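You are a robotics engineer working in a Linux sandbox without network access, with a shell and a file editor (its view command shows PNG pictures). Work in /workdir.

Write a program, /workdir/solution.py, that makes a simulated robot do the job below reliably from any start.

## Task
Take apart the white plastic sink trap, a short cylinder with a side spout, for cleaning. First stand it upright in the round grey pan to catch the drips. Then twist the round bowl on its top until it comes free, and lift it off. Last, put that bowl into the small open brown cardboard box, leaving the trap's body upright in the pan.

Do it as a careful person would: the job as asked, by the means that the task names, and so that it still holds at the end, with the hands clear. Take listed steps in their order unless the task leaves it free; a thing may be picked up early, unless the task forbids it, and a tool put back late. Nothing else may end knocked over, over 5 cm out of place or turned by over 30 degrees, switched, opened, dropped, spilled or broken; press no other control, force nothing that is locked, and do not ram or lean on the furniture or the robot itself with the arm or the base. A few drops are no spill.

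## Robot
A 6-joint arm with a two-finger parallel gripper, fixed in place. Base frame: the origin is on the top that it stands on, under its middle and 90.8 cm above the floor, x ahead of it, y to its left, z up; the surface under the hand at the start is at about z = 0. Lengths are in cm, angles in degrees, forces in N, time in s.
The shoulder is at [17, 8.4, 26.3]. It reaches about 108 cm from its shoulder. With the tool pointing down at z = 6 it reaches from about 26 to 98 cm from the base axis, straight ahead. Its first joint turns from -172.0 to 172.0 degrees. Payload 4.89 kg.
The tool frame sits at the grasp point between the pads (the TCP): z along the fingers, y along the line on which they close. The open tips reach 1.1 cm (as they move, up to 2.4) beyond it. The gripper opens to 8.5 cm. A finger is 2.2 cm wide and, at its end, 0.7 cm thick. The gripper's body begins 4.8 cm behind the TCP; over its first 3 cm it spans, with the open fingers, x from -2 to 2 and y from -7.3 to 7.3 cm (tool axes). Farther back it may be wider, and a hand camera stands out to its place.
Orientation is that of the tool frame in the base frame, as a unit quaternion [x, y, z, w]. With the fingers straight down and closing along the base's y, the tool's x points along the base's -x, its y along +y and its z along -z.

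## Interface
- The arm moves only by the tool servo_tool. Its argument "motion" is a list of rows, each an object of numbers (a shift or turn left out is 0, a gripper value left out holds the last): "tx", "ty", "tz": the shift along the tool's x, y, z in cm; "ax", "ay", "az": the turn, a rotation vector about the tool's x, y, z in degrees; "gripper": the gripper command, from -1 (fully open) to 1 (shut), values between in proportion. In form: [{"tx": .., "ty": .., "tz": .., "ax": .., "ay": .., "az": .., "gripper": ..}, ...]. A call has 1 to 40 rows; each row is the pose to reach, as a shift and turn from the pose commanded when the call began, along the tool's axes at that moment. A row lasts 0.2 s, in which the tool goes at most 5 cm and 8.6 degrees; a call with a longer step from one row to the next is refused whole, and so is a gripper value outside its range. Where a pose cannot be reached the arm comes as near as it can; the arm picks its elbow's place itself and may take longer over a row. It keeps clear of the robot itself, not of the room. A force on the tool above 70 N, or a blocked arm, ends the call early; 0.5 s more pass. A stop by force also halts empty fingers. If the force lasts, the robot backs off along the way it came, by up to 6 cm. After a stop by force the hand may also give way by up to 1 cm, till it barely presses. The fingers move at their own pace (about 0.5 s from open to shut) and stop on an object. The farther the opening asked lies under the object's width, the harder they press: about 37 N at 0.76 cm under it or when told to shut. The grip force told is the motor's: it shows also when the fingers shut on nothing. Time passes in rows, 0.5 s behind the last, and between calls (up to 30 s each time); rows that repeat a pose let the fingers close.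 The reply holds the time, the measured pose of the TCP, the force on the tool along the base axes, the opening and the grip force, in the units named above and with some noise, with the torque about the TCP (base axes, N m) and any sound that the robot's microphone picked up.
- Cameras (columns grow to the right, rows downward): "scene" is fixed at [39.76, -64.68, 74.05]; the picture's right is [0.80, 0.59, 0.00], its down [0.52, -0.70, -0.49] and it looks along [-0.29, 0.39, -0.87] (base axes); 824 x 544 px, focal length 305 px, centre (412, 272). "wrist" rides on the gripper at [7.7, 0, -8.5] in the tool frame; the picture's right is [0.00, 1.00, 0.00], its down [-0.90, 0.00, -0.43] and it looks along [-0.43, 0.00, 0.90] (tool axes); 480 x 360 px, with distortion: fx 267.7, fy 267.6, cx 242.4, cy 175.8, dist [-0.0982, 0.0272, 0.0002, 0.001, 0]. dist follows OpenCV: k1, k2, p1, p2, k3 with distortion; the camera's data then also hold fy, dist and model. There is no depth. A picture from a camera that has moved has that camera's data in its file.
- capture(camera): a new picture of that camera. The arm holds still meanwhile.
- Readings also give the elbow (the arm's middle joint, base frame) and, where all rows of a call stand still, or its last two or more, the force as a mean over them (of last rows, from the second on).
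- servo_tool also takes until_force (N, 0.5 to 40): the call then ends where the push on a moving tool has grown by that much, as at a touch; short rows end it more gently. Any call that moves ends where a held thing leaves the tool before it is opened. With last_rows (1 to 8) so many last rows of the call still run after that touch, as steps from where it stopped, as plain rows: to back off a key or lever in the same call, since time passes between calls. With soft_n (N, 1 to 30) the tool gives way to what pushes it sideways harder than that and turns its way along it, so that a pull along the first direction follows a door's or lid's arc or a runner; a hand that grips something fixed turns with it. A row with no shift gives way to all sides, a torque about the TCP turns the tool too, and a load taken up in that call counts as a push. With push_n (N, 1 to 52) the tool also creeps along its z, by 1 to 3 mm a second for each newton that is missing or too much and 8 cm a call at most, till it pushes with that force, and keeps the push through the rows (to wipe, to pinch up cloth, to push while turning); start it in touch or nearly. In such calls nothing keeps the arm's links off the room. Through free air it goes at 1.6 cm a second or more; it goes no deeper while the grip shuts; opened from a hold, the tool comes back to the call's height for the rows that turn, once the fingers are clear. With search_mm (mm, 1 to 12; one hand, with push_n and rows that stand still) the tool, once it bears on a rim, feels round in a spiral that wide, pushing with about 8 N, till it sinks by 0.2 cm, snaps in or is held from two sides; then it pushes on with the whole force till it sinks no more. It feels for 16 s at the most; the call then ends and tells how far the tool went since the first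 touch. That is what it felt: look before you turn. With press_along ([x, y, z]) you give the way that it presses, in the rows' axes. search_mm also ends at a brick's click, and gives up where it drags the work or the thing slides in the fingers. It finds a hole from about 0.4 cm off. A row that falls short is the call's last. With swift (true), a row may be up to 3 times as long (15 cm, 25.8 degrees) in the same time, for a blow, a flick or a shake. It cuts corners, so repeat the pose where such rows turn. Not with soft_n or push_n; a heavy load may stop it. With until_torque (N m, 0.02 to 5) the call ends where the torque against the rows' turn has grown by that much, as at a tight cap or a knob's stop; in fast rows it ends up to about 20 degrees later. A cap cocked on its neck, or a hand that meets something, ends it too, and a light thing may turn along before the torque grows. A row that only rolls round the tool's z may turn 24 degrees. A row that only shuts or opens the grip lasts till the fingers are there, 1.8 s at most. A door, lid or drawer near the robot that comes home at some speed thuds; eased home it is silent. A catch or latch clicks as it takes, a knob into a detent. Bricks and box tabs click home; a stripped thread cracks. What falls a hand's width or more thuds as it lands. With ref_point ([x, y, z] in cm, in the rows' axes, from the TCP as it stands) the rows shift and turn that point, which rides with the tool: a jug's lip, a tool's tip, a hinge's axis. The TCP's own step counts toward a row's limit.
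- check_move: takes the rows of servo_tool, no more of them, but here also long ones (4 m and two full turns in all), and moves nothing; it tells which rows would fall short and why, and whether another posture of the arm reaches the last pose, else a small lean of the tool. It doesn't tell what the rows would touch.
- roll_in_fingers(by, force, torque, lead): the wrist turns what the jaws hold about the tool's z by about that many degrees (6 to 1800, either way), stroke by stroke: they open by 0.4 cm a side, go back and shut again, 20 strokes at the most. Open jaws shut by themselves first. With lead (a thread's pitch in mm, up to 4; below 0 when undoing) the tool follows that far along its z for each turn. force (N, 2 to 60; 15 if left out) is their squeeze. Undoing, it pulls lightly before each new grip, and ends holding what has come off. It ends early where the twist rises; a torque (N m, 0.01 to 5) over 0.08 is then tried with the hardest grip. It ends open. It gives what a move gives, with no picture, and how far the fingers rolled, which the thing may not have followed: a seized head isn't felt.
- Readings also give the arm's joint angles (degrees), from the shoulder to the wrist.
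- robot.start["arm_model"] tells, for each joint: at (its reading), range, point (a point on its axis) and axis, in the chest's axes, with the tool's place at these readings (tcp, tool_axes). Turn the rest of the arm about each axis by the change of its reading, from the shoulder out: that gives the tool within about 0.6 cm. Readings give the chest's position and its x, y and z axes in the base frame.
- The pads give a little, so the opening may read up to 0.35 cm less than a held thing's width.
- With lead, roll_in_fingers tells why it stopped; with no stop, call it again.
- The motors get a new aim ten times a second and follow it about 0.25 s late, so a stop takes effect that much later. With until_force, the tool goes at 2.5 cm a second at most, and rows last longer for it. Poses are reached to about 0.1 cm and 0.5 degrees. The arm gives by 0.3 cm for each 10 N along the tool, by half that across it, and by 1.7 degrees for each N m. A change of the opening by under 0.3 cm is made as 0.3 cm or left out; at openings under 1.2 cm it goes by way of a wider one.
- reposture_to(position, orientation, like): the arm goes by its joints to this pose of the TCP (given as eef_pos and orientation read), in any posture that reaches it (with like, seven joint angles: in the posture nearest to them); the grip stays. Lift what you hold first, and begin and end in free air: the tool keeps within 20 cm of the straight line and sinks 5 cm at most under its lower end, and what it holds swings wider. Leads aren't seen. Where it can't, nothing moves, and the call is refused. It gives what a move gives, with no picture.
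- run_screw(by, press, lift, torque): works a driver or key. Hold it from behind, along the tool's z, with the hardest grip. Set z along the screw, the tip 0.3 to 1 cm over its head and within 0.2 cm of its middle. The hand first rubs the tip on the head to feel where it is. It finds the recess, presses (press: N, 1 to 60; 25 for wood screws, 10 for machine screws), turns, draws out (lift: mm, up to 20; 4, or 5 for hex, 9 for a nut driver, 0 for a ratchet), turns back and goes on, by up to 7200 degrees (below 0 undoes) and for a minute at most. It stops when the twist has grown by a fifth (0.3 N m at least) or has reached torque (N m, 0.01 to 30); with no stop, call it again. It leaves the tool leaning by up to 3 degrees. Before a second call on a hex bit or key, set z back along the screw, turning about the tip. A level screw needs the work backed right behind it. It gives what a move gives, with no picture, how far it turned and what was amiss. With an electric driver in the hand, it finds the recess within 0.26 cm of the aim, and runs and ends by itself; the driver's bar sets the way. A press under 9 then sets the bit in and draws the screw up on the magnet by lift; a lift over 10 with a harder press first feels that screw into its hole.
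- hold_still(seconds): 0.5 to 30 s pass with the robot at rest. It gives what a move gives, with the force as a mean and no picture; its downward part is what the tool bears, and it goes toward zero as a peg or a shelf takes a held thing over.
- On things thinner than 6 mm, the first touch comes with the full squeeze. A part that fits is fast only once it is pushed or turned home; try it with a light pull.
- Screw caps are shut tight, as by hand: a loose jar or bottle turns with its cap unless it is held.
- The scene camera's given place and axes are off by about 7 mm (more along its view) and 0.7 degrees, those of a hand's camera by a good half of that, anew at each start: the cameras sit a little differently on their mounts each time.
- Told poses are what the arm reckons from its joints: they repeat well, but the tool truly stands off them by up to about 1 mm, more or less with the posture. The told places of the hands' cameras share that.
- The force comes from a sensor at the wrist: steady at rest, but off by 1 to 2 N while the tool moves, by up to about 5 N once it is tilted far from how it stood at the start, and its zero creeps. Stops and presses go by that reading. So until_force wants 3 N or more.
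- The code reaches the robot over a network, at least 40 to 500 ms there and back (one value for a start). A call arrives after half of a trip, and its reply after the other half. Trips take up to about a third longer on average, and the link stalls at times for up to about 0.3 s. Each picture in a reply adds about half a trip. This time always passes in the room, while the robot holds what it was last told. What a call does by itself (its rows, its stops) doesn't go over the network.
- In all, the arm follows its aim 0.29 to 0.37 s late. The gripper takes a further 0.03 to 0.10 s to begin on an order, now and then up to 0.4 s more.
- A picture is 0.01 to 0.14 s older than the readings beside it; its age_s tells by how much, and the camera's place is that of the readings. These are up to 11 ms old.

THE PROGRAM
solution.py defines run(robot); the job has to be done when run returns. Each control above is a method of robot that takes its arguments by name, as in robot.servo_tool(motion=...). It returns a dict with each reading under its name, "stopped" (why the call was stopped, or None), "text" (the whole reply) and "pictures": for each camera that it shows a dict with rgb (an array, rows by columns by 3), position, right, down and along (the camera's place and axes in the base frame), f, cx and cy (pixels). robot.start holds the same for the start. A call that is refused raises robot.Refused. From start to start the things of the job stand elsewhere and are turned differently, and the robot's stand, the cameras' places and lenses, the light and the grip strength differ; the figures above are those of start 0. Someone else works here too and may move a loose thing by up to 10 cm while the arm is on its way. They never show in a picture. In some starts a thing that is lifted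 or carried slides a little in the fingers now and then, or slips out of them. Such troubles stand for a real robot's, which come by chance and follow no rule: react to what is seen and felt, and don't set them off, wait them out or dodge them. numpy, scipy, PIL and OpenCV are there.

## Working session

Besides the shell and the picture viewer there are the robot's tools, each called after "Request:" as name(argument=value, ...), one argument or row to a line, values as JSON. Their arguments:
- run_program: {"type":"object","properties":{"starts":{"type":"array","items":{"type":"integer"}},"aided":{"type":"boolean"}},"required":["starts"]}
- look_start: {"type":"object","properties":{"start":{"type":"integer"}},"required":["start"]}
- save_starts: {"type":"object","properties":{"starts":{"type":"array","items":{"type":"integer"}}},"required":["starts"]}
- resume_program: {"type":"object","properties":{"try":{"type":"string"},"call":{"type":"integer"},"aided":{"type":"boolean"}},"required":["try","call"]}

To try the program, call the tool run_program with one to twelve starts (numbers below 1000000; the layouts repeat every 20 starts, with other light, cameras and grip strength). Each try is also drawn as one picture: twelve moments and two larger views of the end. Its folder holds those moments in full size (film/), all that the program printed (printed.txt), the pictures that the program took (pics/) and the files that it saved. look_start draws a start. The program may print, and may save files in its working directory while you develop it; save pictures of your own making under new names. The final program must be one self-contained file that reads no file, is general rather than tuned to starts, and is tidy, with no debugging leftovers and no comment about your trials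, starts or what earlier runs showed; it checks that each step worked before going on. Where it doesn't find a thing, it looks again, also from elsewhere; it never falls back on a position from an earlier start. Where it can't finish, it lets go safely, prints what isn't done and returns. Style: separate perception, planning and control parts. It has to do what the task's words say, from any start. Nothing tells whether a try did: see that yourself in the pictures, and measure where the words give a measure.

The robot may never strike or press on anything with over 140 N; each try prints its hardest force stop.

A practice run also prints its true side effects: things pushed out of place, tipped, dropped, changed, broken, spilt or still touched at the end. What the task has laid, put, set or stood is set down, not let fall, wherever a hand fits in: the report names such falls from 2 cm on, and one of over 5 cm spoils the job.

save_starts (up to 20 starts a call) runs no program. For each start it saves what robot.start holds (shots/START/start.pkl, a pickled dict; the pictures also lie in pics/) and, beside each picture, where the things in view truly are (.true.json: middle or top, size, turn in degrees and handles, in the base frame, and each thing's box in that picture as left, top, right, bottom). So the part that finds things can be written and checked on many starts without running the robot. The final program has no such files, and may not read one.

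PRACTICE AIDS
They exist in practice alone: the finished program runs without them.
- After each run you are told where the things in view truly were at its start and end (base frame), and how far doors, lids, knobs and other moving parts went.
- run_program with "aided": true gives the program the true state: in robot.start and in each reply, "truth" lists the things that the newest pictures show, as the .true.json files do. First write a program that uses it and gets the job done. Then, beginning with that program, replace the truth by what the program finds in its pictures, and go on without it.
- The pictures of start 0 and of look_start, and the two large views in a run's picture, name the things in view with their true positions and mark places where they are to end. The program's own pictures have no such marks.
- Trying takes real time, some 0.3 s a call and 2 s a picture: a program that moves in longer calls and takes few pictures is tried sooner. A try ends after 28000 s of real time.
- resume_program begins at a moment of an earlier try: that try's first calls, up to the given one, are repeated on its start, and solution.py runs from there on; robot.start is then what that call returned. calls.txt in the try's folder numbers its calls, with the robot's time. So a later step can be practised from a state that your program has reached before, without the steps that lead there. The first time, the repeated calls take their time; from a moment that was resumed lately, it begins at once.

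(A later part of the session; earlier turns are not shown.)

Request:
run_program(
  starts=[400,401,402,403,404,405,406,407,408,409],
)

```text
start 400: the program ran to its end; ended at 199 s after 88 calls; force stops 0; side effects: none; picture: runs/036_start400/film.png
truly, at the start (base frame, cm): bottle trap middle [57.9, -57.9, 3.5], turned -45.0 degrees; drip pan middle [69.3, -41.0, 2.5], turned -45.0 degrees; trap bowl middle [56.6, -56.6, 7.8], turned -45.0 degrees; small open carton middle [53.3, -22.6, 6.6], turned -84.0 degrees; hinge plate middle [49.6, -22.6, 0.9], turned -85.0 degrees; snag list middle [33.2, -29.0, 0.0], its own corners [[46.1, -28.9, 0.0], [28.9, -16.8, 0.1], [20.3, -29.1, 0.0], [37.5, -41.2, 0.0]], 100% lying open; hinge plate middle [55.7, -21.2, 0.9], turned -84.0 degrees; brass nut middle [43.1, -48.8, 0.7], turned -45.0 degrees
truly, at the end (base frame, cm): bottle trap middle [69.6, -39.9, 3.9], turned -24.0 degrees; drip pan middle [69.3, -41.0, 2.5], turned -45.0 degrees; trap bowl middle [52.5, -22.2, 3.6], turned 144.0 degrees; small open carton middle [53.3, -22.6, 6.6], turned -84.0 degrees; brass nut middle [43.1, -48.8, 0.7], turned -45.0 degrees; line laser switch middle [83.9, -65.8, 10.8], turned to -0.0 degrees (shut 0.0, open 50.0); line laser middle [84.9, -63.6, 5.0], turned 155.0 degrees; snag list middle [33.2, -29.0, 0.0], its own corners [[46.1, -28.9, 0.0], [28.9, -16.8, 0.1], [20.3, -29.1, 0.0], [37.5, -41.2, 0.0]], 100% lying open
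truly, parts that move: hinge adjusting screw turns from 0 (shut) to 360 (open) degrees: -0 at the start, -0 to -0 on the way, -0 at the end; line laser switch turns from 0 (shut) to 50 (open) degrees: -0 at the start, -0 to -0 on the way, -0 at the end
Done: the bowl is in the box, and the body stands upright in the pan.

start 401: the program ran to its end; ended at 204 s after 93 calls; force stops 0; side effects: none; picture: runs/036_start401/film.png
truly, at the start (base frame, cm): bottle trap middle [58.0, -57.9, 3.5], turned -45.0 degrees; drip pan middle [69.3, -41.0, 2.5], turned -45.0 degrees; trap bowl middle [56.6, -56.5, 7.8], turned -45.0 degrees; small open carton middle [63.1, -26.5, 6.6], turned 139.0 degrees; brass nut middle [43.2, -48.8, 0.7], turned -45.0 degrees
truly, at the end (base frame, cm): bottle trap middle [71.2, -40.8, 3.9], turned -66.0 degrees; drip pan middle [69.3, -41.0, 2.5], turned -45.0 degrees; trap bowl middle [64.0, -26.3, 3.6], turned 95.0 degrees; small open carton middle [63.1, -26.5, 6.6], turned 139.0 degrees; hinge plate middle [62.3, -29.2, 0.9], turned 139.0 degrees; hinge plate middle [65.8, -24.0, 0.9], turned 138.0 degrees; line laser switch middle [83.9, -65.7, 10.8], turned to -0.0 degrees (shut 0.0, open 50.0); line laser middle [84.9, -63.6, 5.0], turned 155.0 degrees; brass nut middle [43.2, -48.8, 0.7], turned -45.0 degrees; snag list middle [33.2, -29.0, 0.0], its own corners [[46.1, -28.8, 0.0], [28.9, -16.8, 0.1], [20.3, -29.1, 0.0], [37.5, -41.1, 0.0]], 100% lying open
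truly, parts that move: line laser switch turns from 0 (shut) to 50 (open) degrees: -0 at the start, -0 to -0 on the way, -0 at the end
Done: the bowl is in the box, and the body stands upright in the pan.

start 402: the program ran to its end; ended at 197 s after 88 calls; force stops 0; side effects: none; picture: runs/036_start402/film.png
truly, at the start (base frame, cm): bottle trap middle [58.0, -57.9, 3.5], turned -45.0 degrees; drip pan middle [69.3, -41.0, 2.5], turned -45.0 degrees; trap bowl middle [56.6, -56.5, 7.8], turned -45.0 degrees; small open carton middle [44.3, -14.2, 6.6], turned 78.0 degrees; hinge plate middle [41.5, -14.8, 0.9], turned 78.0 degrees; hinge plate middle [47.9, -15.4, 0.9], turned 77.0 degrees; snag list middle [33.2, -29.0, 0.0], its own corners [[46.1, -28.8, 0.0], [28.9, -16.8, 0.1], [20.3, -29.1, 0.0], [37.5, -41.1, 0.0]], 100% lying open; hinge adjusting screw middle [25.5, 2.9, 3.5], turned to -0.0 degrees (shut 0.0, open 360.0); hinged side panel middle [26.9, 1.4, 1.9], turned 132.0 degrees
truly, at the end (base frame, cm): bottle trap middle [70.1, -39.6, 3.9], turned -24.0 degrees; drip pan middle [69.3, -40.9, 2.5], turned -45.0 degrees; trap bowl middle [45.0, -14.9, 3.6], turned 144.0 degrees; small open carton middle [44.3, -14.2, 6.6], turned 78.0 degrees; line laser switch middle [83.9, -65.7, 10.8], turned to -0.0 degrees (shut 0.0, open 50.0); line laser middle [84.9, -63.6, 5.0], turned 155.0 degrees; brass nut middle [43.2, -48.8, 0.7], turned -45.0 degrees; hinge plate middle [47.9, -15.4, 0.9], turned 77.0 degrees; hinge plate middle [41.6, -14.8, 0.9], turned 78.0 degrees; snag list middle [33.2, -29.0, 0.0], its own corners [[46.1, -28.8, 0.0], [28.9, -16.8, 0.1], [20.3, -29.1, 0.0], [37.5, -41.1, 0.0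]], 100% lying open
truly, parts that move: hinge adjusting screw turns from 0 (shut) to 360 (open) degrees: -0 at the start, -0 to -0 on the way, -0 at the end; line laser switch turns from 0 (shut) to 50 (open) degrees: -0 at the start, -0 to -0 on the way, -0 at the end
Done: the bowl is in the box, and the body stands upright in the pan.

start 403: the program ran to its end; ended at 211 s after 89 calls; force stops 0; side effects: none; picture: runs/036_start403/film.png
truly, at the start (base frame, cm): bottle trap middle [57.9, -57.9, 3.5], turned -45.0 degrees; drip pan middle [69.3, -41.0, 2.5], turned -45.0 degrees; trap bowl middle [56.6, -56.6, 7.8], turned -45.0 degrees; small open carton middle [47.9, -10.8, 6.6], turned 136.0 degrees
truly, at the end (base frame, cm): bottle trap middle [69.7, -39.9, 3.9], turned -16.0 degrees; drip pan middle [69.3, -41.1, 2.5], turned -45.0 degrees; trap bowl middle [48.7, -10.6, 3.6], turned 168.0 degrees; small open carton middle [47.9, -10.8, 6.6], turned 136.0 degrees; line laser switch middle [83.9, -65.8, 10.8], turned to -0.0 degrees (shut 0.0, open 50.0); line laser middle [84.9, -63.6, 5.0], turned 155.0 degrees; brass nut middle [43.1, -48.8, 0.7], turned -45.0 degrees; snag list middle [33.2, -29.0, 0.0], its own corners [[46.1, -28.9, 0.0], [28.9, -16.8, 0.1], [20.3, -29.1, 0.0], [37.5, -41.2, 0.0]], 100% lying open
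truly, parts that move: hinge adjusting screw turns from 0 (shut) to 360 (open) degrees: -0 at the start, -0 to -0 on the way, -0 at the end; line laser switch turns from 0 (shut) to 50 (open) degrees: -0 at the start, -0 to -0 on the way, -0 at the end
Done: the bowl is in the box, and the body stands upright in the pan.

start 404: the program ran to its end; ended at 206 s after 90 calls; force stops 0; side effects: none; picture: runs/036_start404/film.png
truly, at the start (base frame, cm): bottle trap middle [58.0, -57.9, 3.5], turned -45.0 degrees; drip pan middle [69.3, -41.0, 2.5], turned -45.0 degrees; trap bowl middle [56.6, -56.5, 7.8], turned -45.0 degrees; small open carton middle [52.9, -12.6, 6.6], turned -168.0 degrees; brass nut middle [43.2, -48.8, 0.7], turned -45.0 degrees; hinge plate middle [54.6, -14.9, 0.9], turned -167.0 degrees; snag list middle [33.2, -29.0, 0.0], its own corners [[46.1, -28.8, 0.0], [28.9, -16.8, 0.1], [20.3, -29.1, 0.0], [37.5, -41.1, 0.0]], 100% lying open
truly, at the end (base frame, cm): bottle trap middle [70.1, -39.4, 3.9], turned -15.0 degrees; drip pan middle [69.3, -41.0, 2.5], turned -45.0 degrees; trap bowl middle [53.3, -11.6, 3.6], turned 159.0 degrees; small open carton middle [52.9, -12.6, 6.6], turned -168.0 degrees; line laser switch middle [83.9, -65.7, 10.8], turned to -0.0 degrees (shut 0.0, open 50.0); brass nut middle [43.2, -48.8, 0.7], turned -45.0 degrees; line laser middle [84.9, -63.6, 5.0], turned 155.0 degrees; snag list middle [33.2, -29.0, 0.0], its own corners [[46.1, -28.8, 0.0], [28.9, -16.8, 0.1], [20.3, -29.1, 0.0], [37.5, -41.1, 0.0]], 100% lying open
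truly, parts that move: hinge adjusting screw turns from 0 (shut) to 360 (open) degrees: -0 at the start, -0 to -0 on the way, -0 at the end; line laser switch turns from 0 (shut) to 50 (open) degrees: -0 at the start, -0 to -0 on the way, -0 at the end
Done: the bowl is in the box, and the body stands upright in the pan.

start 405: the program ran to its end; ended at 226 s after 92 calls; force stops 0; side effects: none; picture: runs/036_start405/film.png
truly, at the start (base frame, cm): bottle trap middle [57.9, -57.9, 3.5], turned -45.0 degrees; drip pan middle [69.3, -41.0, 2.5], turned -45.0 degrees; trap bowl middle [56.6, -56.6, 7.8], turned -45.0 degrees; small open carton middle [57.1, -0.8, 6.6], turned 146.0 degrees; snag list middle [33.2, -29.0, 0.0], its own corners [[46.1, -28.9, 0.0], [28.9, -16.8, 0.1], [20.3, -29.1, 0.0], [37.5, -41.2, 0.0]], 100% lying open; brass nut middle [43.1, -48.8, 0.7], turned -45.0 degrees
truly, at the end (base frame, cm): bottle trap middle [70.1, -39.8, 3.9], turned -8.0 degrees; drip pan middle [69.3, -41.0, 2.5], turned -45.0 degrees; trap bowl middle [57.9, -0.5, 3.6], turned 165.0 degrees; small open carton middle [57.1, -0.8, 6.6], turned 146.0 degrees; line laser switch middle [83.9, -65.8, 10.8], turned to -0.0 degrees (shut 0.0, open 50.0); line laser middle [84.9, -63.6, 5.0], turned 155.0 degrees; brass nut middle [43.1, -48.8, 0.7], turned -45.0 degrees; snag list middle [33.2, -29.0, 0.0], its own corners [[46.1, -28.9, 0.0], [28.9, -16.8, 0.1], [20.3, -29.1, 0.0], [37.5, -41.2, 0.0]], 100% lying open
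truly, parts that move: hinge adjusting screw turns from 0 (shut) to 360 (open) degrees: -0 at the start, -0 to -0 on the way, -0 at the end; line laser switch turns from 0 (shut) to 50 (open) degrees: -0 at the start, -0 to -0 on the way, -0 at the end
Done: the bowl is in the box, and the body stands upright in the pan.

start 406: the program ran to its end; ended at 225 s after 92 calls; force stops 0; side effects: none; picture: runs/036_start406/film.png
truly, at the start (base frame, cm): bottle trap middle [58.0, -57.9, 3.5], turned -45.0 degrees; drip pan middle [69.3, -41.0, 2.5], turned -45.0 degrees; trap bowl middle [56.6, -56.5, 7.8], turned -45.0 degrees; small open carton middle [55.0, -16.5, 6.6], turned 139.0 degrees; brass nut middle [43.2, -48.8, 0.7], turned -45.0 degrees; snag list middle [33.2, -29.0, 0.0], its own corners [[46.1, -28.8, 0.0], [28.9, -16.8, 0.1], [20.3, -29.1, 0.0], [37.5, -41.1, 0.0]], 100% lying open
truly, at the end (base frame, cm): bottle trap middle [70.0, -39.9, 3.9], turned -27.0 degrees; drip pan middle [69.3, -41.0, 2.5], turned -45.0 degrees; trap bowl middle [56.0, -16.2, 3.6], turned 136.0 degrees; small open carton middle [55.0, -16.5, 6.6], turned 139.0 degrees; line laser switch middle [83.9, -65.7, 10.8], turned to -0.0 degrees (shut 0.0, open 50.0); line laser middle [84.9, -63.6, 5.0], turned 155.0 degrees; brass nut middle [43.2, -48.8, 0.7], turned -45.0 degrees; snag list middle [33.2, -29.0, 0.0], its own corners [[46.1, -28.8, 0.0], [28.9, -16.8, 0.1], [20.3, -29.1, 0.0], [37.5, -41.1, 0.0]], 100% lying open
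truly, parts that move: line laser switch turns from 0 (shut) to 50 (open) degrees: -0 at the start, -0 to -0 on the way, -0 at the end; hinge adjusting screw turns from 0 (shut) to 360 (open) degrees: -0 at the start, -0 to -0 on the way, -0 at the end
Done: the bowl is in the box, and the body stands upright in the pan.

start 407: the program ran to its end; ended at 210 s after 90 calls; force stops 0; side effects: none; picture: runs/036_start407/film.png
truly, at the start (base frame, cm): bottle trap middle [82.0, 0.0, 3.5], turned 0.0 degrees; drip pan middle [78.0, 20.0, 2.5], turned 0.0 degrees; trap bowl middle [80.0, 0.0, 7.8], turned 0.0 degrees; small open carton middle [70.8, 45.5, 6.6], turned 80.0 degrees; brass nut middle [65.0, -4.0, 0.7], turned 0.0 degrees; snag list middle [44.0, 3.0, 0.0], its own corners [[53.0, 12.2, 0.0], [32.4, 8.6, 0.1], [35.0, -6.2, 0.0], [55.6, -2.6, 0.0]], 100% lying open
truly, at the end (base frame, cm): bottle trap middle [77.1, 21.2, 3.9], turned 31.0 degrees; drip pan middle [78.0, 20.0, 2.5], turned 0.0 degrees; trap bowl middle [71.5, 44.9, 3.6], turned -170.0 degrees; small open carton middle [70.8, 45.5, 6.6], turned 80.0 degrees; line laser switch middle [105.8, 12.8, 10.8], turned to -0.0 degrees (shut 0.0, open 50.0); brass nut middle [65.0, -4.0, 0.7], turned 0.0 degrees; line laser middle [105.0, 15.0, 5.0], turned -160.0 degrees; snag list middle [44.0, 3.0, 0.0], its own corners [[53.0, 12.2, 0.0], [32.4, 8.6, 0.1], [35.0, -6.2, 0.0], [55.6, -2.6, 0.0]], 100% lying open
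truly, parts that move: line laser switch turns from 0 (shut) to 50 (open) degrees: -0 at the start, -0 to -0 on the way, -0 at the end; top narrow island unit drawer slides from 0 (shut) to 475 (open) mm: 0 at the start, 0 to 0 on the way, 0 at the end; island cupboard door turns from 0 (shut) to 108 (open) degrees: 0 at the start, 0 to 0 on the way, 0 at the end
Done: the bowl is in the box, and the body stands upright in the pan.

start 408: the program ran to its end; ended at 215 s after 98 calls; force stops 0; side effects: none; picture: runs/036_start408/film.png
truly, at the start (base frame, cm): bottle trap middle [58.0, -57.9, 3.5], turned -45.0 degrees; drip pan middle [69.3, -41.0, 2.5], turned -45.0 degrees; trap bowl middle [56.6, -56.5, 7.8], turned -45.0 degrees; small open carton middle [62.4, -2.5, 6.6], turned -141.0 degrees; snag list middle [33.2, -29.0, 0.0], its own corners [[46.1, -28.8, 0.0], [28.9, -16.8, 0.1], [20.3, -29.1, 0.0], [37.5, -41.1, 0.0]], 100% lying open
truly, at the end (base frame, cm): bottle trap middle [70.0, -39.2, 3.9], turned -8.0 degrees; drip pan middle [69.3, -41.0, 2.5], turned -44.0 degrees; trap bowl middle [62.3, -1.4, 3.6], turned 168.0 degrees; small open carton middle [62.4, -2.5, 6.6], turned -141.0 degrees; line laser switch middle [83.9, -65.7, 10.8], turned to -0.0 degrees (shut 0.0, open 50.0); brass nut middle [43.2, -48.8, 0.7], turned -45.0 degrees; line laser middle [84.9, -63.6, 5.0], turned 155.0 degrees; snag list middle [33.2, -29.0, 0.0], its own corners [[46.1, -28.8, 0.0], [28.9, -16.8, 0.1], [20.3, -29.1, 0.0], [37.5, -41.1, 0.0]], 100% lying open
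truly, parts that move: hinge adjusting screw turns from 0 (shut) to 360 (open) degrees: -0 at the start, -0 to -0 on the way, -0 at the end; line laser switch turns from 0 (shut) to 50 (open) degrees: -0 at the start, -0 to -0 on the way, -0 at the end; top wide island unit drawer slides from 0 (shut) to 475 (open) mm: 0 at the start, 0 to 0 on the way, 0 at the end; second wide island unit drawer slides from 0 (shut) to 475 (open) mm: 0 at the start, 0 to 0 on the way, 0 at the end
Done: the bowl is in the box, and the body stands upright in the pan.

start 409: the program ran to its end; ended at 200 s after 91 calls; force stops 0; side effects: none; picture: runs/036_start409/film.png
truly, at the start (base frame, cm): bottle trap middle [58.0, -57.9, 3.5], turned -45.0 degrees; drip pan middle [69.3, -41.0, 2.5], turned -45.0 degrees; trap bowl middle [56.6, -56.5, 7.8], turned -45.0 degrees; small open carton middle [54.9, 3.9, 6.6], turned 174.0 degrees; hinge plate middle [55.8, 1.2, 0.9], turned 174.0 degrees
truly, at the end (base frame, cm): bottle trap middle [69.9, -39.6, 3.9], turned -19.0 degrees; drip pan middle [69.3, -41.0, 2.5], turned -45.0 degrees; trap bowl middle [55.7, 4.8, 3.6], turned 156.0 degrees; small open carton middle [54.9, 4.0, 6.6], turned 174.0 degrees; line laser switch middle [83.9, -65.7, 10.8], turned to -0.0 degrees (shut 0.0, open 50.0); brass nut middle [43.2, -48.8, 0.7], turned -45.0 degrees; line laser middle [84.9, -63.6, 5.0], turned 155.0 degrees; snag list middle [33.2, -29.0, 0.0], its own corners [[46.1, -28.8, 0.0], [28.9, -16.8, 0.1], [20.3, -29.1, 0.0], [37.5, -41.1, 0.0]], 100% lying open
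truly, parts that move: hinge adjusting screw turns from 0 (shut) to 360 (open) degrees: -0 at the start, -0 to -0 on the way, -0 at the end; top wide island unit drawer slides from 0 (shut) to 475 (open) mm: 0 at the start, 0 to 0 on the way, 0 at the end; line laser switch turns from 0 (shut) to 50 (open) degrees: -0 at the start, -0 to -0 on the way, -0 at the end
Done: the bowl is in the box, and the body stands upright in the pan.
```

Request:
run_program(
  starts=[410,411,412,413,414,415,416,417,418,419],
)

```text
start 410: the program ran to its end; ended at 199 s after 90 calls; force stops 0; side effects: none; picture: runs/037_start410/film.png
truly, at the start (base frame, cm): bottle trap middle [58.0, -57.9, 3.5], turned -45.0 degrees; drip pan middle [69.3, -41.0, 2.5], turned -45.0 degrees; trap bowl middle [56.6, -56.5, 7.8], turned -45.0 degrees; small open carton middle [62.9, -5.4, 6.6], turned -5.0 degrees
truly, at the end (base frame, cm): bottle trap middle [70.3, -39.5, 3.9], turned -13.0 degrees; drip pan middle [69.3, -41.0, 2.5], turned -45.0 degrees; trap bowl middle [62.4, -6.2, 3.6], turned 163.0 degrees; small open carton middle [62.9, -5.4, 6.6], turned -5.0 degrees; line laser switch middle [83.9, -65.7, 10.8], turned to -0.0 degrees (shut 0.0, open 50.0); line laser middle [84.9, -63.6, 5.0], turned 155.0 degrees; brass nut middle [43.2, -48.8, 0.7], turned -45.0 degrees; snag list middle [33.2, -29.0, 0.0], its own corners [[46.1, -28.8, 0.0], [28.9, -16.8, 0.1], [20.3, -29.1, 0.0], [37.5, -41.1, 0.0]], 100% lying open
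truly, parts that move: line laser switch turns from 0 (shut) to 50 (open) degrees: -0 at the start, -0 to -0 on the way, -0 at the end
Done: the bowl is in the box, and the body stands upright in the pan.

start 411: the program ran to its end; ended at 208 s after 89 calls; force stops 0; side effects: none; picture: runs/037_start411/film.png
truly, at the start (base frame, cm): bottle trap middle [58.0, -57.9, 3.5], turned -45.0 degrees; drip pan middle [69.3, -41.0, 2.5], turned -45.0 degrees; trap bowl middle [56.6, -56.5, 7.8], turned -45.0 degrees; small open carton middle [67.2, -15.8, 6.6], turned -3.0 degrees
truly, at the end (base frame, cm): bottle trap middle [70.4, -39.9, 3.9], turned -17.0 degrees; drip pan middle [69.3, -41.0, 2.5], turned -45.0 degrees; trap bowl middle [66.5, -16.6, 3.6], turned 153.0 degrees; small open carton middle [67.2, -15.8, 6.6], turned -3.0 degrees; hinge plate middle [66.5, -19.5, 0.9], turned -4.0 degrees; line laser switch middle [83.9, -65.7, 10.8], turned to -0.0 degrees (shut 0.0, open 50.0); line laser middle [84.9, -63.6, 5.0], turned 155.0 degrees; brass nut middle [43.2, -48.8, 0.7], turned -45.0 degrees; snag list middle [33.2, -29.0, 0.0], its own corners [[46.1, -28.8, 0.0], [28.9, -16.8, 0.1], [20.3, -29.1, 0.0], [37.5, -41.1, 0.0]], 100% lying open
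truly, parts that move: line laser switch turns from 0 (shut) to 50 (open) degrees: -0 at the start, -0 to -0 on the way, -0 at the end
Done: the bowl is in the box, and the body stands upright in the pan.

start 412: the program ran to its end; ended at 211 s after 92 calls; force stops 0; side effects: none; picture: runs/037_start412/film.png
truly, at the start (base frame, cm): bottle trap middle [58.0, -57.9, 3.5], turned -45.0 degrees; drip pan middle [69.3, -41.0, 2.5], turned -45.0 degrees; trap bowl middle [56.6, -56.5, 7.8], turned -45.0 degrees; small open carton middle [47.9, -15.4, 6.6], turned 139.0 degrees; hinge plate middle [47.1, -18.1, 0.9], turned 139.0 degrees
truly, at the end (base frame, cm): bottle trap middle [69.8, -40.3, 3.9], turned -33.0 degrees; drip pan middle [69.3, -41.0, 2.5], turned -45.0 degrees; trap bowl middle [48.8, -15.2, 3.6], turned 131.0 degrees; small open carton middle [47.9, -15.4, 6.6], turned 139.0 degrees; line laser switch middle [83.9, -65.7, 10.8], turned to -0.0 degrees (shut 0.0, open 50.0); line laser middle [84.9, -63.6, 5.0], turned 155.0 degrees; brass nut middle [43.2, -48.8, 0.7], turned -45.0 degrees; snag list middle [33.2, -29.0, 0.0], its own corners [[46.1, -28.8, 0.0], [28.9, -16.8, 0.1], [20.3, -29.1, 0.0], [37.5, -41.1, 0.0]], 100% lying open
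truly, parts that move: hinge adjusting screw turns from 0 (shut) to 360 (open) degrees: -0 at the start, -0 to -0 on the way, -0 at the end; line laser switch turns from 0 (shut) to 50 (open) degrees: -0 at the start, -0 to -0 on the way, -0 at the end
Done: the bowl is in the box, and the body stands upright in the pan.

start 413: the program ran to its end; ended at 192 s after 88 calls; force stops 0; side effects: none; picture: runs/037_start413/film.png
truly, at the start (base frame, cm): bottle trap middle [58.0, -57.9, 3.5], turned -45.0 degrees; drip pan middle [69.3, -41.0, 2.5], turned -45.0 degrees; trap bowl middle [56.6, -56.5, 7.8], turned -45.0 degrees; small open carton middle [64.4, -18.1, 6.6], turned -30.0 degrees; hinged side panel middle [26.9, 1.4, 1.9], turned 132.0 degrees; hinge plate middle [64.7, -15.3, 0.9], turned -29.0 degrees; hinge plate middle [62.2, -21.1, 0.9], turned -31.0 degrees
truly, at the end (base frame, cm): bottle trap middle [70.1, -40.0, 3.9], turned -28.0 degrees; drip pan middle [69.3, -41.0, 2.5], turned -45.0 degrees; trap bowl middle [63.6, -18.6, 3.6], turned 146.0 degrees; small open carton middle [64.5, -18.1, 6.6], turned -30.0 degrees; line laser switch middle [83.9, -65.7, 10.8], turned to -0.0 degrees (shut 0.0, open 50.0); line laser middle [84.9, -63.6, 5.0], turned 155.0 degrees; brass nut middle [43.2, -48.8, 0.7], turned -45.0 degrees; snag list middle [33.2, -29.0, 0.0], its own corners [[46.1, -28.8, 0.0], [28.9, -16.8, 0.1], [20.3, -29.1, 0.0], [37.5, -41.1, 0.0]], 100% lying open
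truly, parts that move: line laser switch turns from 0 (shut) to 50 (open) degrees: -0 at the start, -0 to -0 on the way, -0 at the end
Done: the bowl is in the box, and the body stands upright in the pan.

start 414: the program ran to its end; ended at 220 s after 101 calls; force stops 0; side effects: none; picture: runs/037_start414/film.png
truly, at the start (base frame, cm): bottle trap middle [57.9, -57.9, 3.5], turned -45.0 degrees; drip pan middle [69.3, -41.0, 2.5], turned -45.0 degrees; trap bowl middle [56.6, -56.6, 7.8], turned -45.0 degrees; small open carton middle [63.2, -9.4, 6.6], turned 19.0 degrees; brass nut middle [43.1, -48.8, 0.7], turned -45.0 degrees; snag list middle [33.2, -29.0, 0.0], its own corners [[46.1, -28.9, 0.0], [28.9, -16.8, 0.1], [20.3, -29.1, 0.0], [37.5, -41.2, 0.0]], 100% lying open; hinge plate middle [64.0, -13.0, 0.9], turned 18.0 degrees
truly, at the end (base frame, cm): bottle trap middle [69.2, -39.7, 3.9], turned 3.0 degrees; drip pan middle [69.3, -41.0, 2.5], turned -45.0 degrees; trap bowl middle [62.9, -10.4, 3.6], turned -172.0 degrees; small open carton middle [63.2, -9.4, 6.6], turned 19.0 degrees; line laser switch middle [83.9, -65.8, 10.8], turned to -0.0 degrees (shut 0.0, open 50.0); brass nut middle [43.1, -48.8, 0.7], turned -45.0 degrees; line laser middle [84.9, -63.6, 5.0], turned 155.0 degrees; snag list middle [33.2, -29.0, 0.0], its own corners [[46.1, -28.9, 0.0], [28.9, -16.8, 0.1], [20.3, -29.1, 0.0], [37.5, -41.2, 0.0]], 100% lying open
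truly, parts that move: line laser switch turns from 0 (shut) to 50 (open) degrees: -0 at the start, -0 to -0 on the way, -0 at the end
Mishap: the load slipped out of the fingers.
Done: the bowl is in the box, and the body stands upright in the pan.

start 415: the program ran to its end; ended at 205 s after 90 calls; force stops 0; side effects: none; picture: runs/037_start415/film.png
truly, at the start (base frame, cm): bottle trap middle [58.0, -57.9, 3.5], turned -45.0 degrees; drip pan middle [69.3, -41.0, 2.5], turned -45.0 degrees; trap bowl middle [56.6, -56.5, 7.8], turned -45.0 degrees; small open carton middle [61.4, 0.1, 6.6], turned -50.0 degrees; brass nut middle [43.2, -48.8, 0.7], turned -45.0 degrees
truly, at the end (base frame, cm): bottle trap middle [69.8, -40.2, 3.9], turned -30.0 degrees; drip pan middle [69.3, -41.0, 2.5], turned -45.0 degrees; small open carton middle [61.4, 0.1, 6.6], turned -50.0 degrees; line laser switch middle [83.9, -65.7, 10.8], turned to -0.0 degrees (shut 0.0, open 50.0); brass nut middle [43.2, -48.8, 0.7], turned -45.0 degrees; line laser middle [84.9, -63.6, 5.0], turned 155.0 degrees; snag list middle [33.2, -29.0, 0.0], its own corners [[46.1, -28.8, 0.0], [28.9, -16.8, 0.1], [20.3, -29.1, 0.0], [37.5, -41.1, 0.0]], 100% lying open
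truly, parts that move: line laser switch turns from 0 (shut) to 50 (open) degrees: -0 at the start, -0 to -0 on the way, -0 at the end
Done: the bowl is in the box, and the body stands upright in the pan.

start 416: the program ran to its end; ended at 192 s after 88 calls; force stops 0; side effects: none; picture: runs/037_start416/film.png
truly, at the start (base frame, cm): bottle trap middle [58.0, -57.9, 3.5], turned -45.0 degrees; drip pan middle [69.3, -41.0, 2.5], turned -45.0 degrees; trap bowl middle [56.6, -56.5, 7.8], turned -45.0 degrees; small open carton middle [47.1, -10.2, 6.6], turned 54.0 degrees; hinge plate middle [49.9, -12.7, 0.9], turned 52.0 degrees
truly, at the end (base frame, cm): bottle trap middle [69.8, -39.7, 3.9], turned -25.0 degrees; drip pan middle [69.3, -41.0, 2.5], turned -45.0 degrees; trap bowl middle [47.4, -11.2, 3.6], turned 149.0 degrees; small open carton middle [47.1, -10.2, 6.6], turned 54.0 degrees; line laser switch middle [83.9, -65.7, 10.8], turned to -0.0 degrees (shut 0.0, open 50.0); line laser middle [84.9, -63.6, 5.0], turned 155.0 degrees; brass nut middle [43.2, -48.8, 0.7], turned -45.0 degrees; hinge plate middle [49.9, -12.8, 0.9], turned 52.0 degrees; snag list middle [33.2, -29.0, 0.0], its own corners [[46.1, -28.8, 0.0], [28.9, -16.8, 0.1], [20.3, -29.1, 0.0], [37.5, -41.1, 0.0]], 100% lying open
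truly, parts that move: hinge adjusting screw turns from 0 (shut) to 360 (open) degrees: -0 at the start, -0 to -0 on the way, -0 at the end; line laser switch turns from 0 (shut) to 50 (open) degrees: -0 at the start, -0 to -0 on the way, -0 at the end
Done: the bowl is in the box, and the body stands upright in the pan.

start 417: the program ran to its end; ended at 207 s after 91 calls; force stops 0; side effects: none; picture: runs/037_start417/film.png
truly, at the start (base frame, cm): bottle trap middle [58.0, -57.9, 3.5], turned -45.0 degrees; drip pan middle [69.3, -41.0, 2.5], turned -45.0 degrees; trap bowl middle [56.6, -56.5, 7.8], turned -45.0 degrees; small open carton middle [50.3, -20.3, 6.6], turned 138.0 degrees; brass nut middle [43.2, -48.8, 0.7], turned -45.0 degrees
truly, at the end (base frame, cm): bottle trap middle [69.7, -39.7, 3.9], turned -27.0 degrees; drip pan middle [69.3, -41.0, 2.5], turned -45.0 degrees; trap bowl middle [51.2, -20.1, 3.6], turned 126.0 degrees; small open carton middle [50.3, -20.4, 6.6], turned 138.0 degrees; line laser switch middle [83.9, -65.7, 10.8], turned to -0.0 degrees (shut 0.0, open 50.0); line laser middle [84.9, -63.6, 5.0], turned 155.0 degrees; brass nut middle [43.2, -48.8, 0.7], turned -45.0 degrees; snag list middle [33.2, -29.0, 0.0], its own corners [[46.1, -28.8, 0.0], [28.9, -16.8, 0.1], [20.3, -29.1, 0.0], [37.5, -41.1, 0.0]], 100% lying open
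truly, parts that move: line laser switch turns from 0 (shut) to 50 (open) degrees: -0 at the start, -0 to -0 on the way, -0 at the end; hinge adjusting screw turns from 0 (shut) to 360 (open) degrees: -0 at the start, -0 to -0 on the way, -0 at the end
Done: the bowl is in the box, and the body stands upright in the pan.

start 418: the program ran to its end; ended at 186 s after 90 calls; force stops 0; side effects: none; picture: runs/037_start418/film.png
truly, at the start (base frame, cm): bottle trap middle [58.0, -57.9, 3.5], turned -45.0 degrees; drip pan middle [69.3, -41.0, 2.5], turned -45.0 degrees; trap bowl middle [56.6, -56.5, 7.8], turned -45.0 degrees; small open carton middle [56.1, -18.3, 6.6], turned -67.0 degrees; hinge plate middle [52.5, -19.3, 0.9], turned -68.0 degrees; hinge plate middle [58.0, -16.2, 0.9], turned -67.0 degrees; brass nut middle [43.2, -48.8, 0.7], turned -45.0 degrees; snag list middle [33.2, -29.0, 0.0], its own corners [[46.1, -28.8, 0.0], [28.9, -16.8, 0.1], [20.3, -29.1, 0.0], [37.5, -41.1, 0.0]], 100% lying open
truly, at the end (base frame, cm): bottle trap middle [69.9, -38.8, 3.9], turned -9.0 degrees; drip pan middle [69.3, -40.9, 2.5], turned -45.0 degrees; trap bowl middle [55.1, -18.1, 3.6], turned 169.0 degrees; small open carton middle [56.1, -18.3, 6.6], turned -67.0 degrees; hinge plate middle [52.5, -19.3, 0.9], turned -68.0 degrees; brass nut middle [43.2, -48.8, 0.7], turned -45.0 degrees; line laser switch middle [83.9, -65.7, 10.8], turned to -0.0 degrees (shut 0.0, open 50.0); line laser middle [84.9, -63.6, 5.0], turned 155.0 degrees; snag list middle [33.2, -29.0, 0.0], its own corners [[46.1, -28.8, 0.0], [28.9, -16.8, 0.1], [20.3, -29.1, 0.0], [37.5, -41.1, 0.0]], 100% lying open
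truly, parts that move: hinge adjusting screw turns from 0 (shut) to 360 (open) degrees: -0 at the start, -0 to -0 on the way, -0 at the end; line laser switch turns from 0 (shut) to 50 (open) degrees: -0 at the start, -0 to -0 on the way, -0 at the end
Done: the bowl is in the box, and the body stands upright in the pan.

start 419: the program ran to its end; ended at 186 s after 88 calls; force stops 0; side effects: none; picture: runs/037_start419/film.png
truly, at the start (base frame, cm): bottle trap middle [82.0, 0.0, 3.5], turned 0.0 degrees; drip pan middle [78.0, 20.0, 2.5], turned 0.0 degrees; trap bowl middle [80.0, 0.0, 7.8], turned 0.0 degrees; small open carton middle [64.0, 37.8, 6.6], turned 71.0 degrees; hinge plate middle [61.2, 37.5, 0.9], turned 71.0 degrees; hinge plate middle [67.4, 36.2, 0.9], turned 70.0 degrees
truly, at the end (base frame, cm): bottle trap middle [77.5, 21.4, 3.9], turned 18.0 degrees; drip pan middle [78.0, 20.0, 2.5], turned 0.0 degrees; trap bowl middle [64.5, 37.1, 3.6], turned -171.0 degrees; small open carton middle [64.0, 37.8, 6.6], turned 71.0 degrees; hinge plate middle [67.4, 36.3, 0.9], turned 70.0 degrees; line laser switch middle [105.8, 12.8, 10.8], turned to -0.0 degrees (shut 0.0, open 50.0); line laser middle [105.0, 15.0, 5.0], turned -160.0 degrees; brass nut middle [65.0, -4.0, 0.7], turned 0.0 degrees; snag list middle [44.0, 3.0, 0.0], its own corners [[53.0, 12.2, 0.0], [32.4, 8.6, 0.1], [35.0, -6.2, 0.0], [55.6, -2.6, 0.0]], 100% lying open
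truly, parts that move: line laser switch turns from 0 (shut) to 50 (open) degrees: -0 at the start, -0 to -0 on the way, -0 at the end; top narrow island unit drawer slides from 0 (shut) to 475 (open) mm: 0 at the start, 0 to 0 on the way, 0 at the end
Done: the bowl is in the box, and the body stands upright in the pan.
```

```bash
cd /workdir; ls runs/037_start415/pics | tail -12; python - <<'EOF'
import glob
from PIL import Image
fs=sorted(glob.glob('/workdir/runs/037_start415/pics/*wrist.png'))[-5:]
im=Image.new('RGB',(480*3,360*2))
for i,f in enumerate(fs): im.paste(Image.open(f),((i%3)*480,(i//3)*360))
im.save('/tmp/m415.png')
EOF
cmp solution.py dev/good_v3.py && echo same; cmp solution.py runs/037_start419/solution.py && echo same-as-run
```

```text
094_wrist.json
094_wrist.png
098_wrist.json
098_wrist.png
106_wrist.json
106_wrist.png
108_wrist.json
108_wrist.png
111_wrist.json
111_wrist.png
113_wrist.json
113_wrist.png
same
same-as-run
```

View /tmp/m415.png

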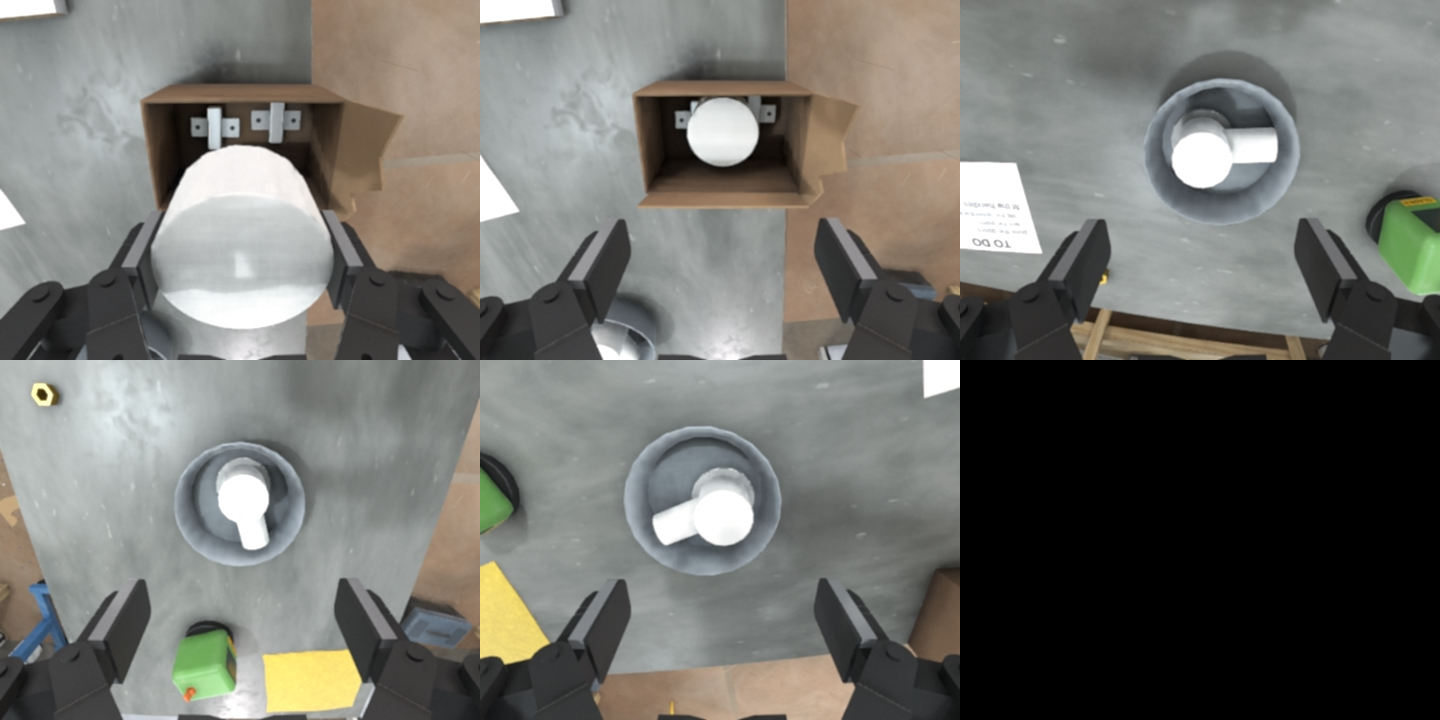

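View /workdir/runs/037_start414/film.png

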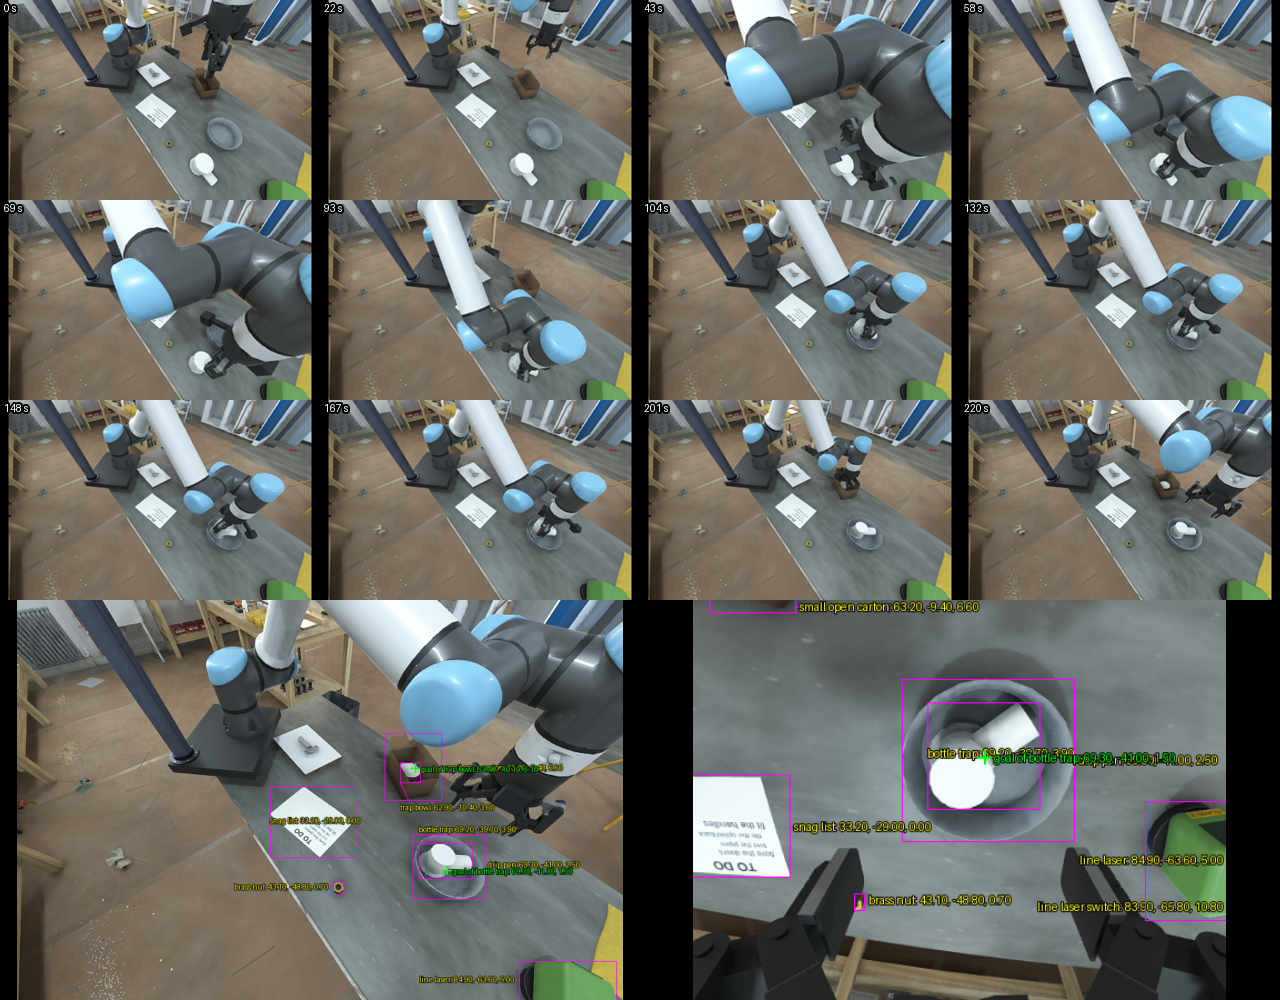

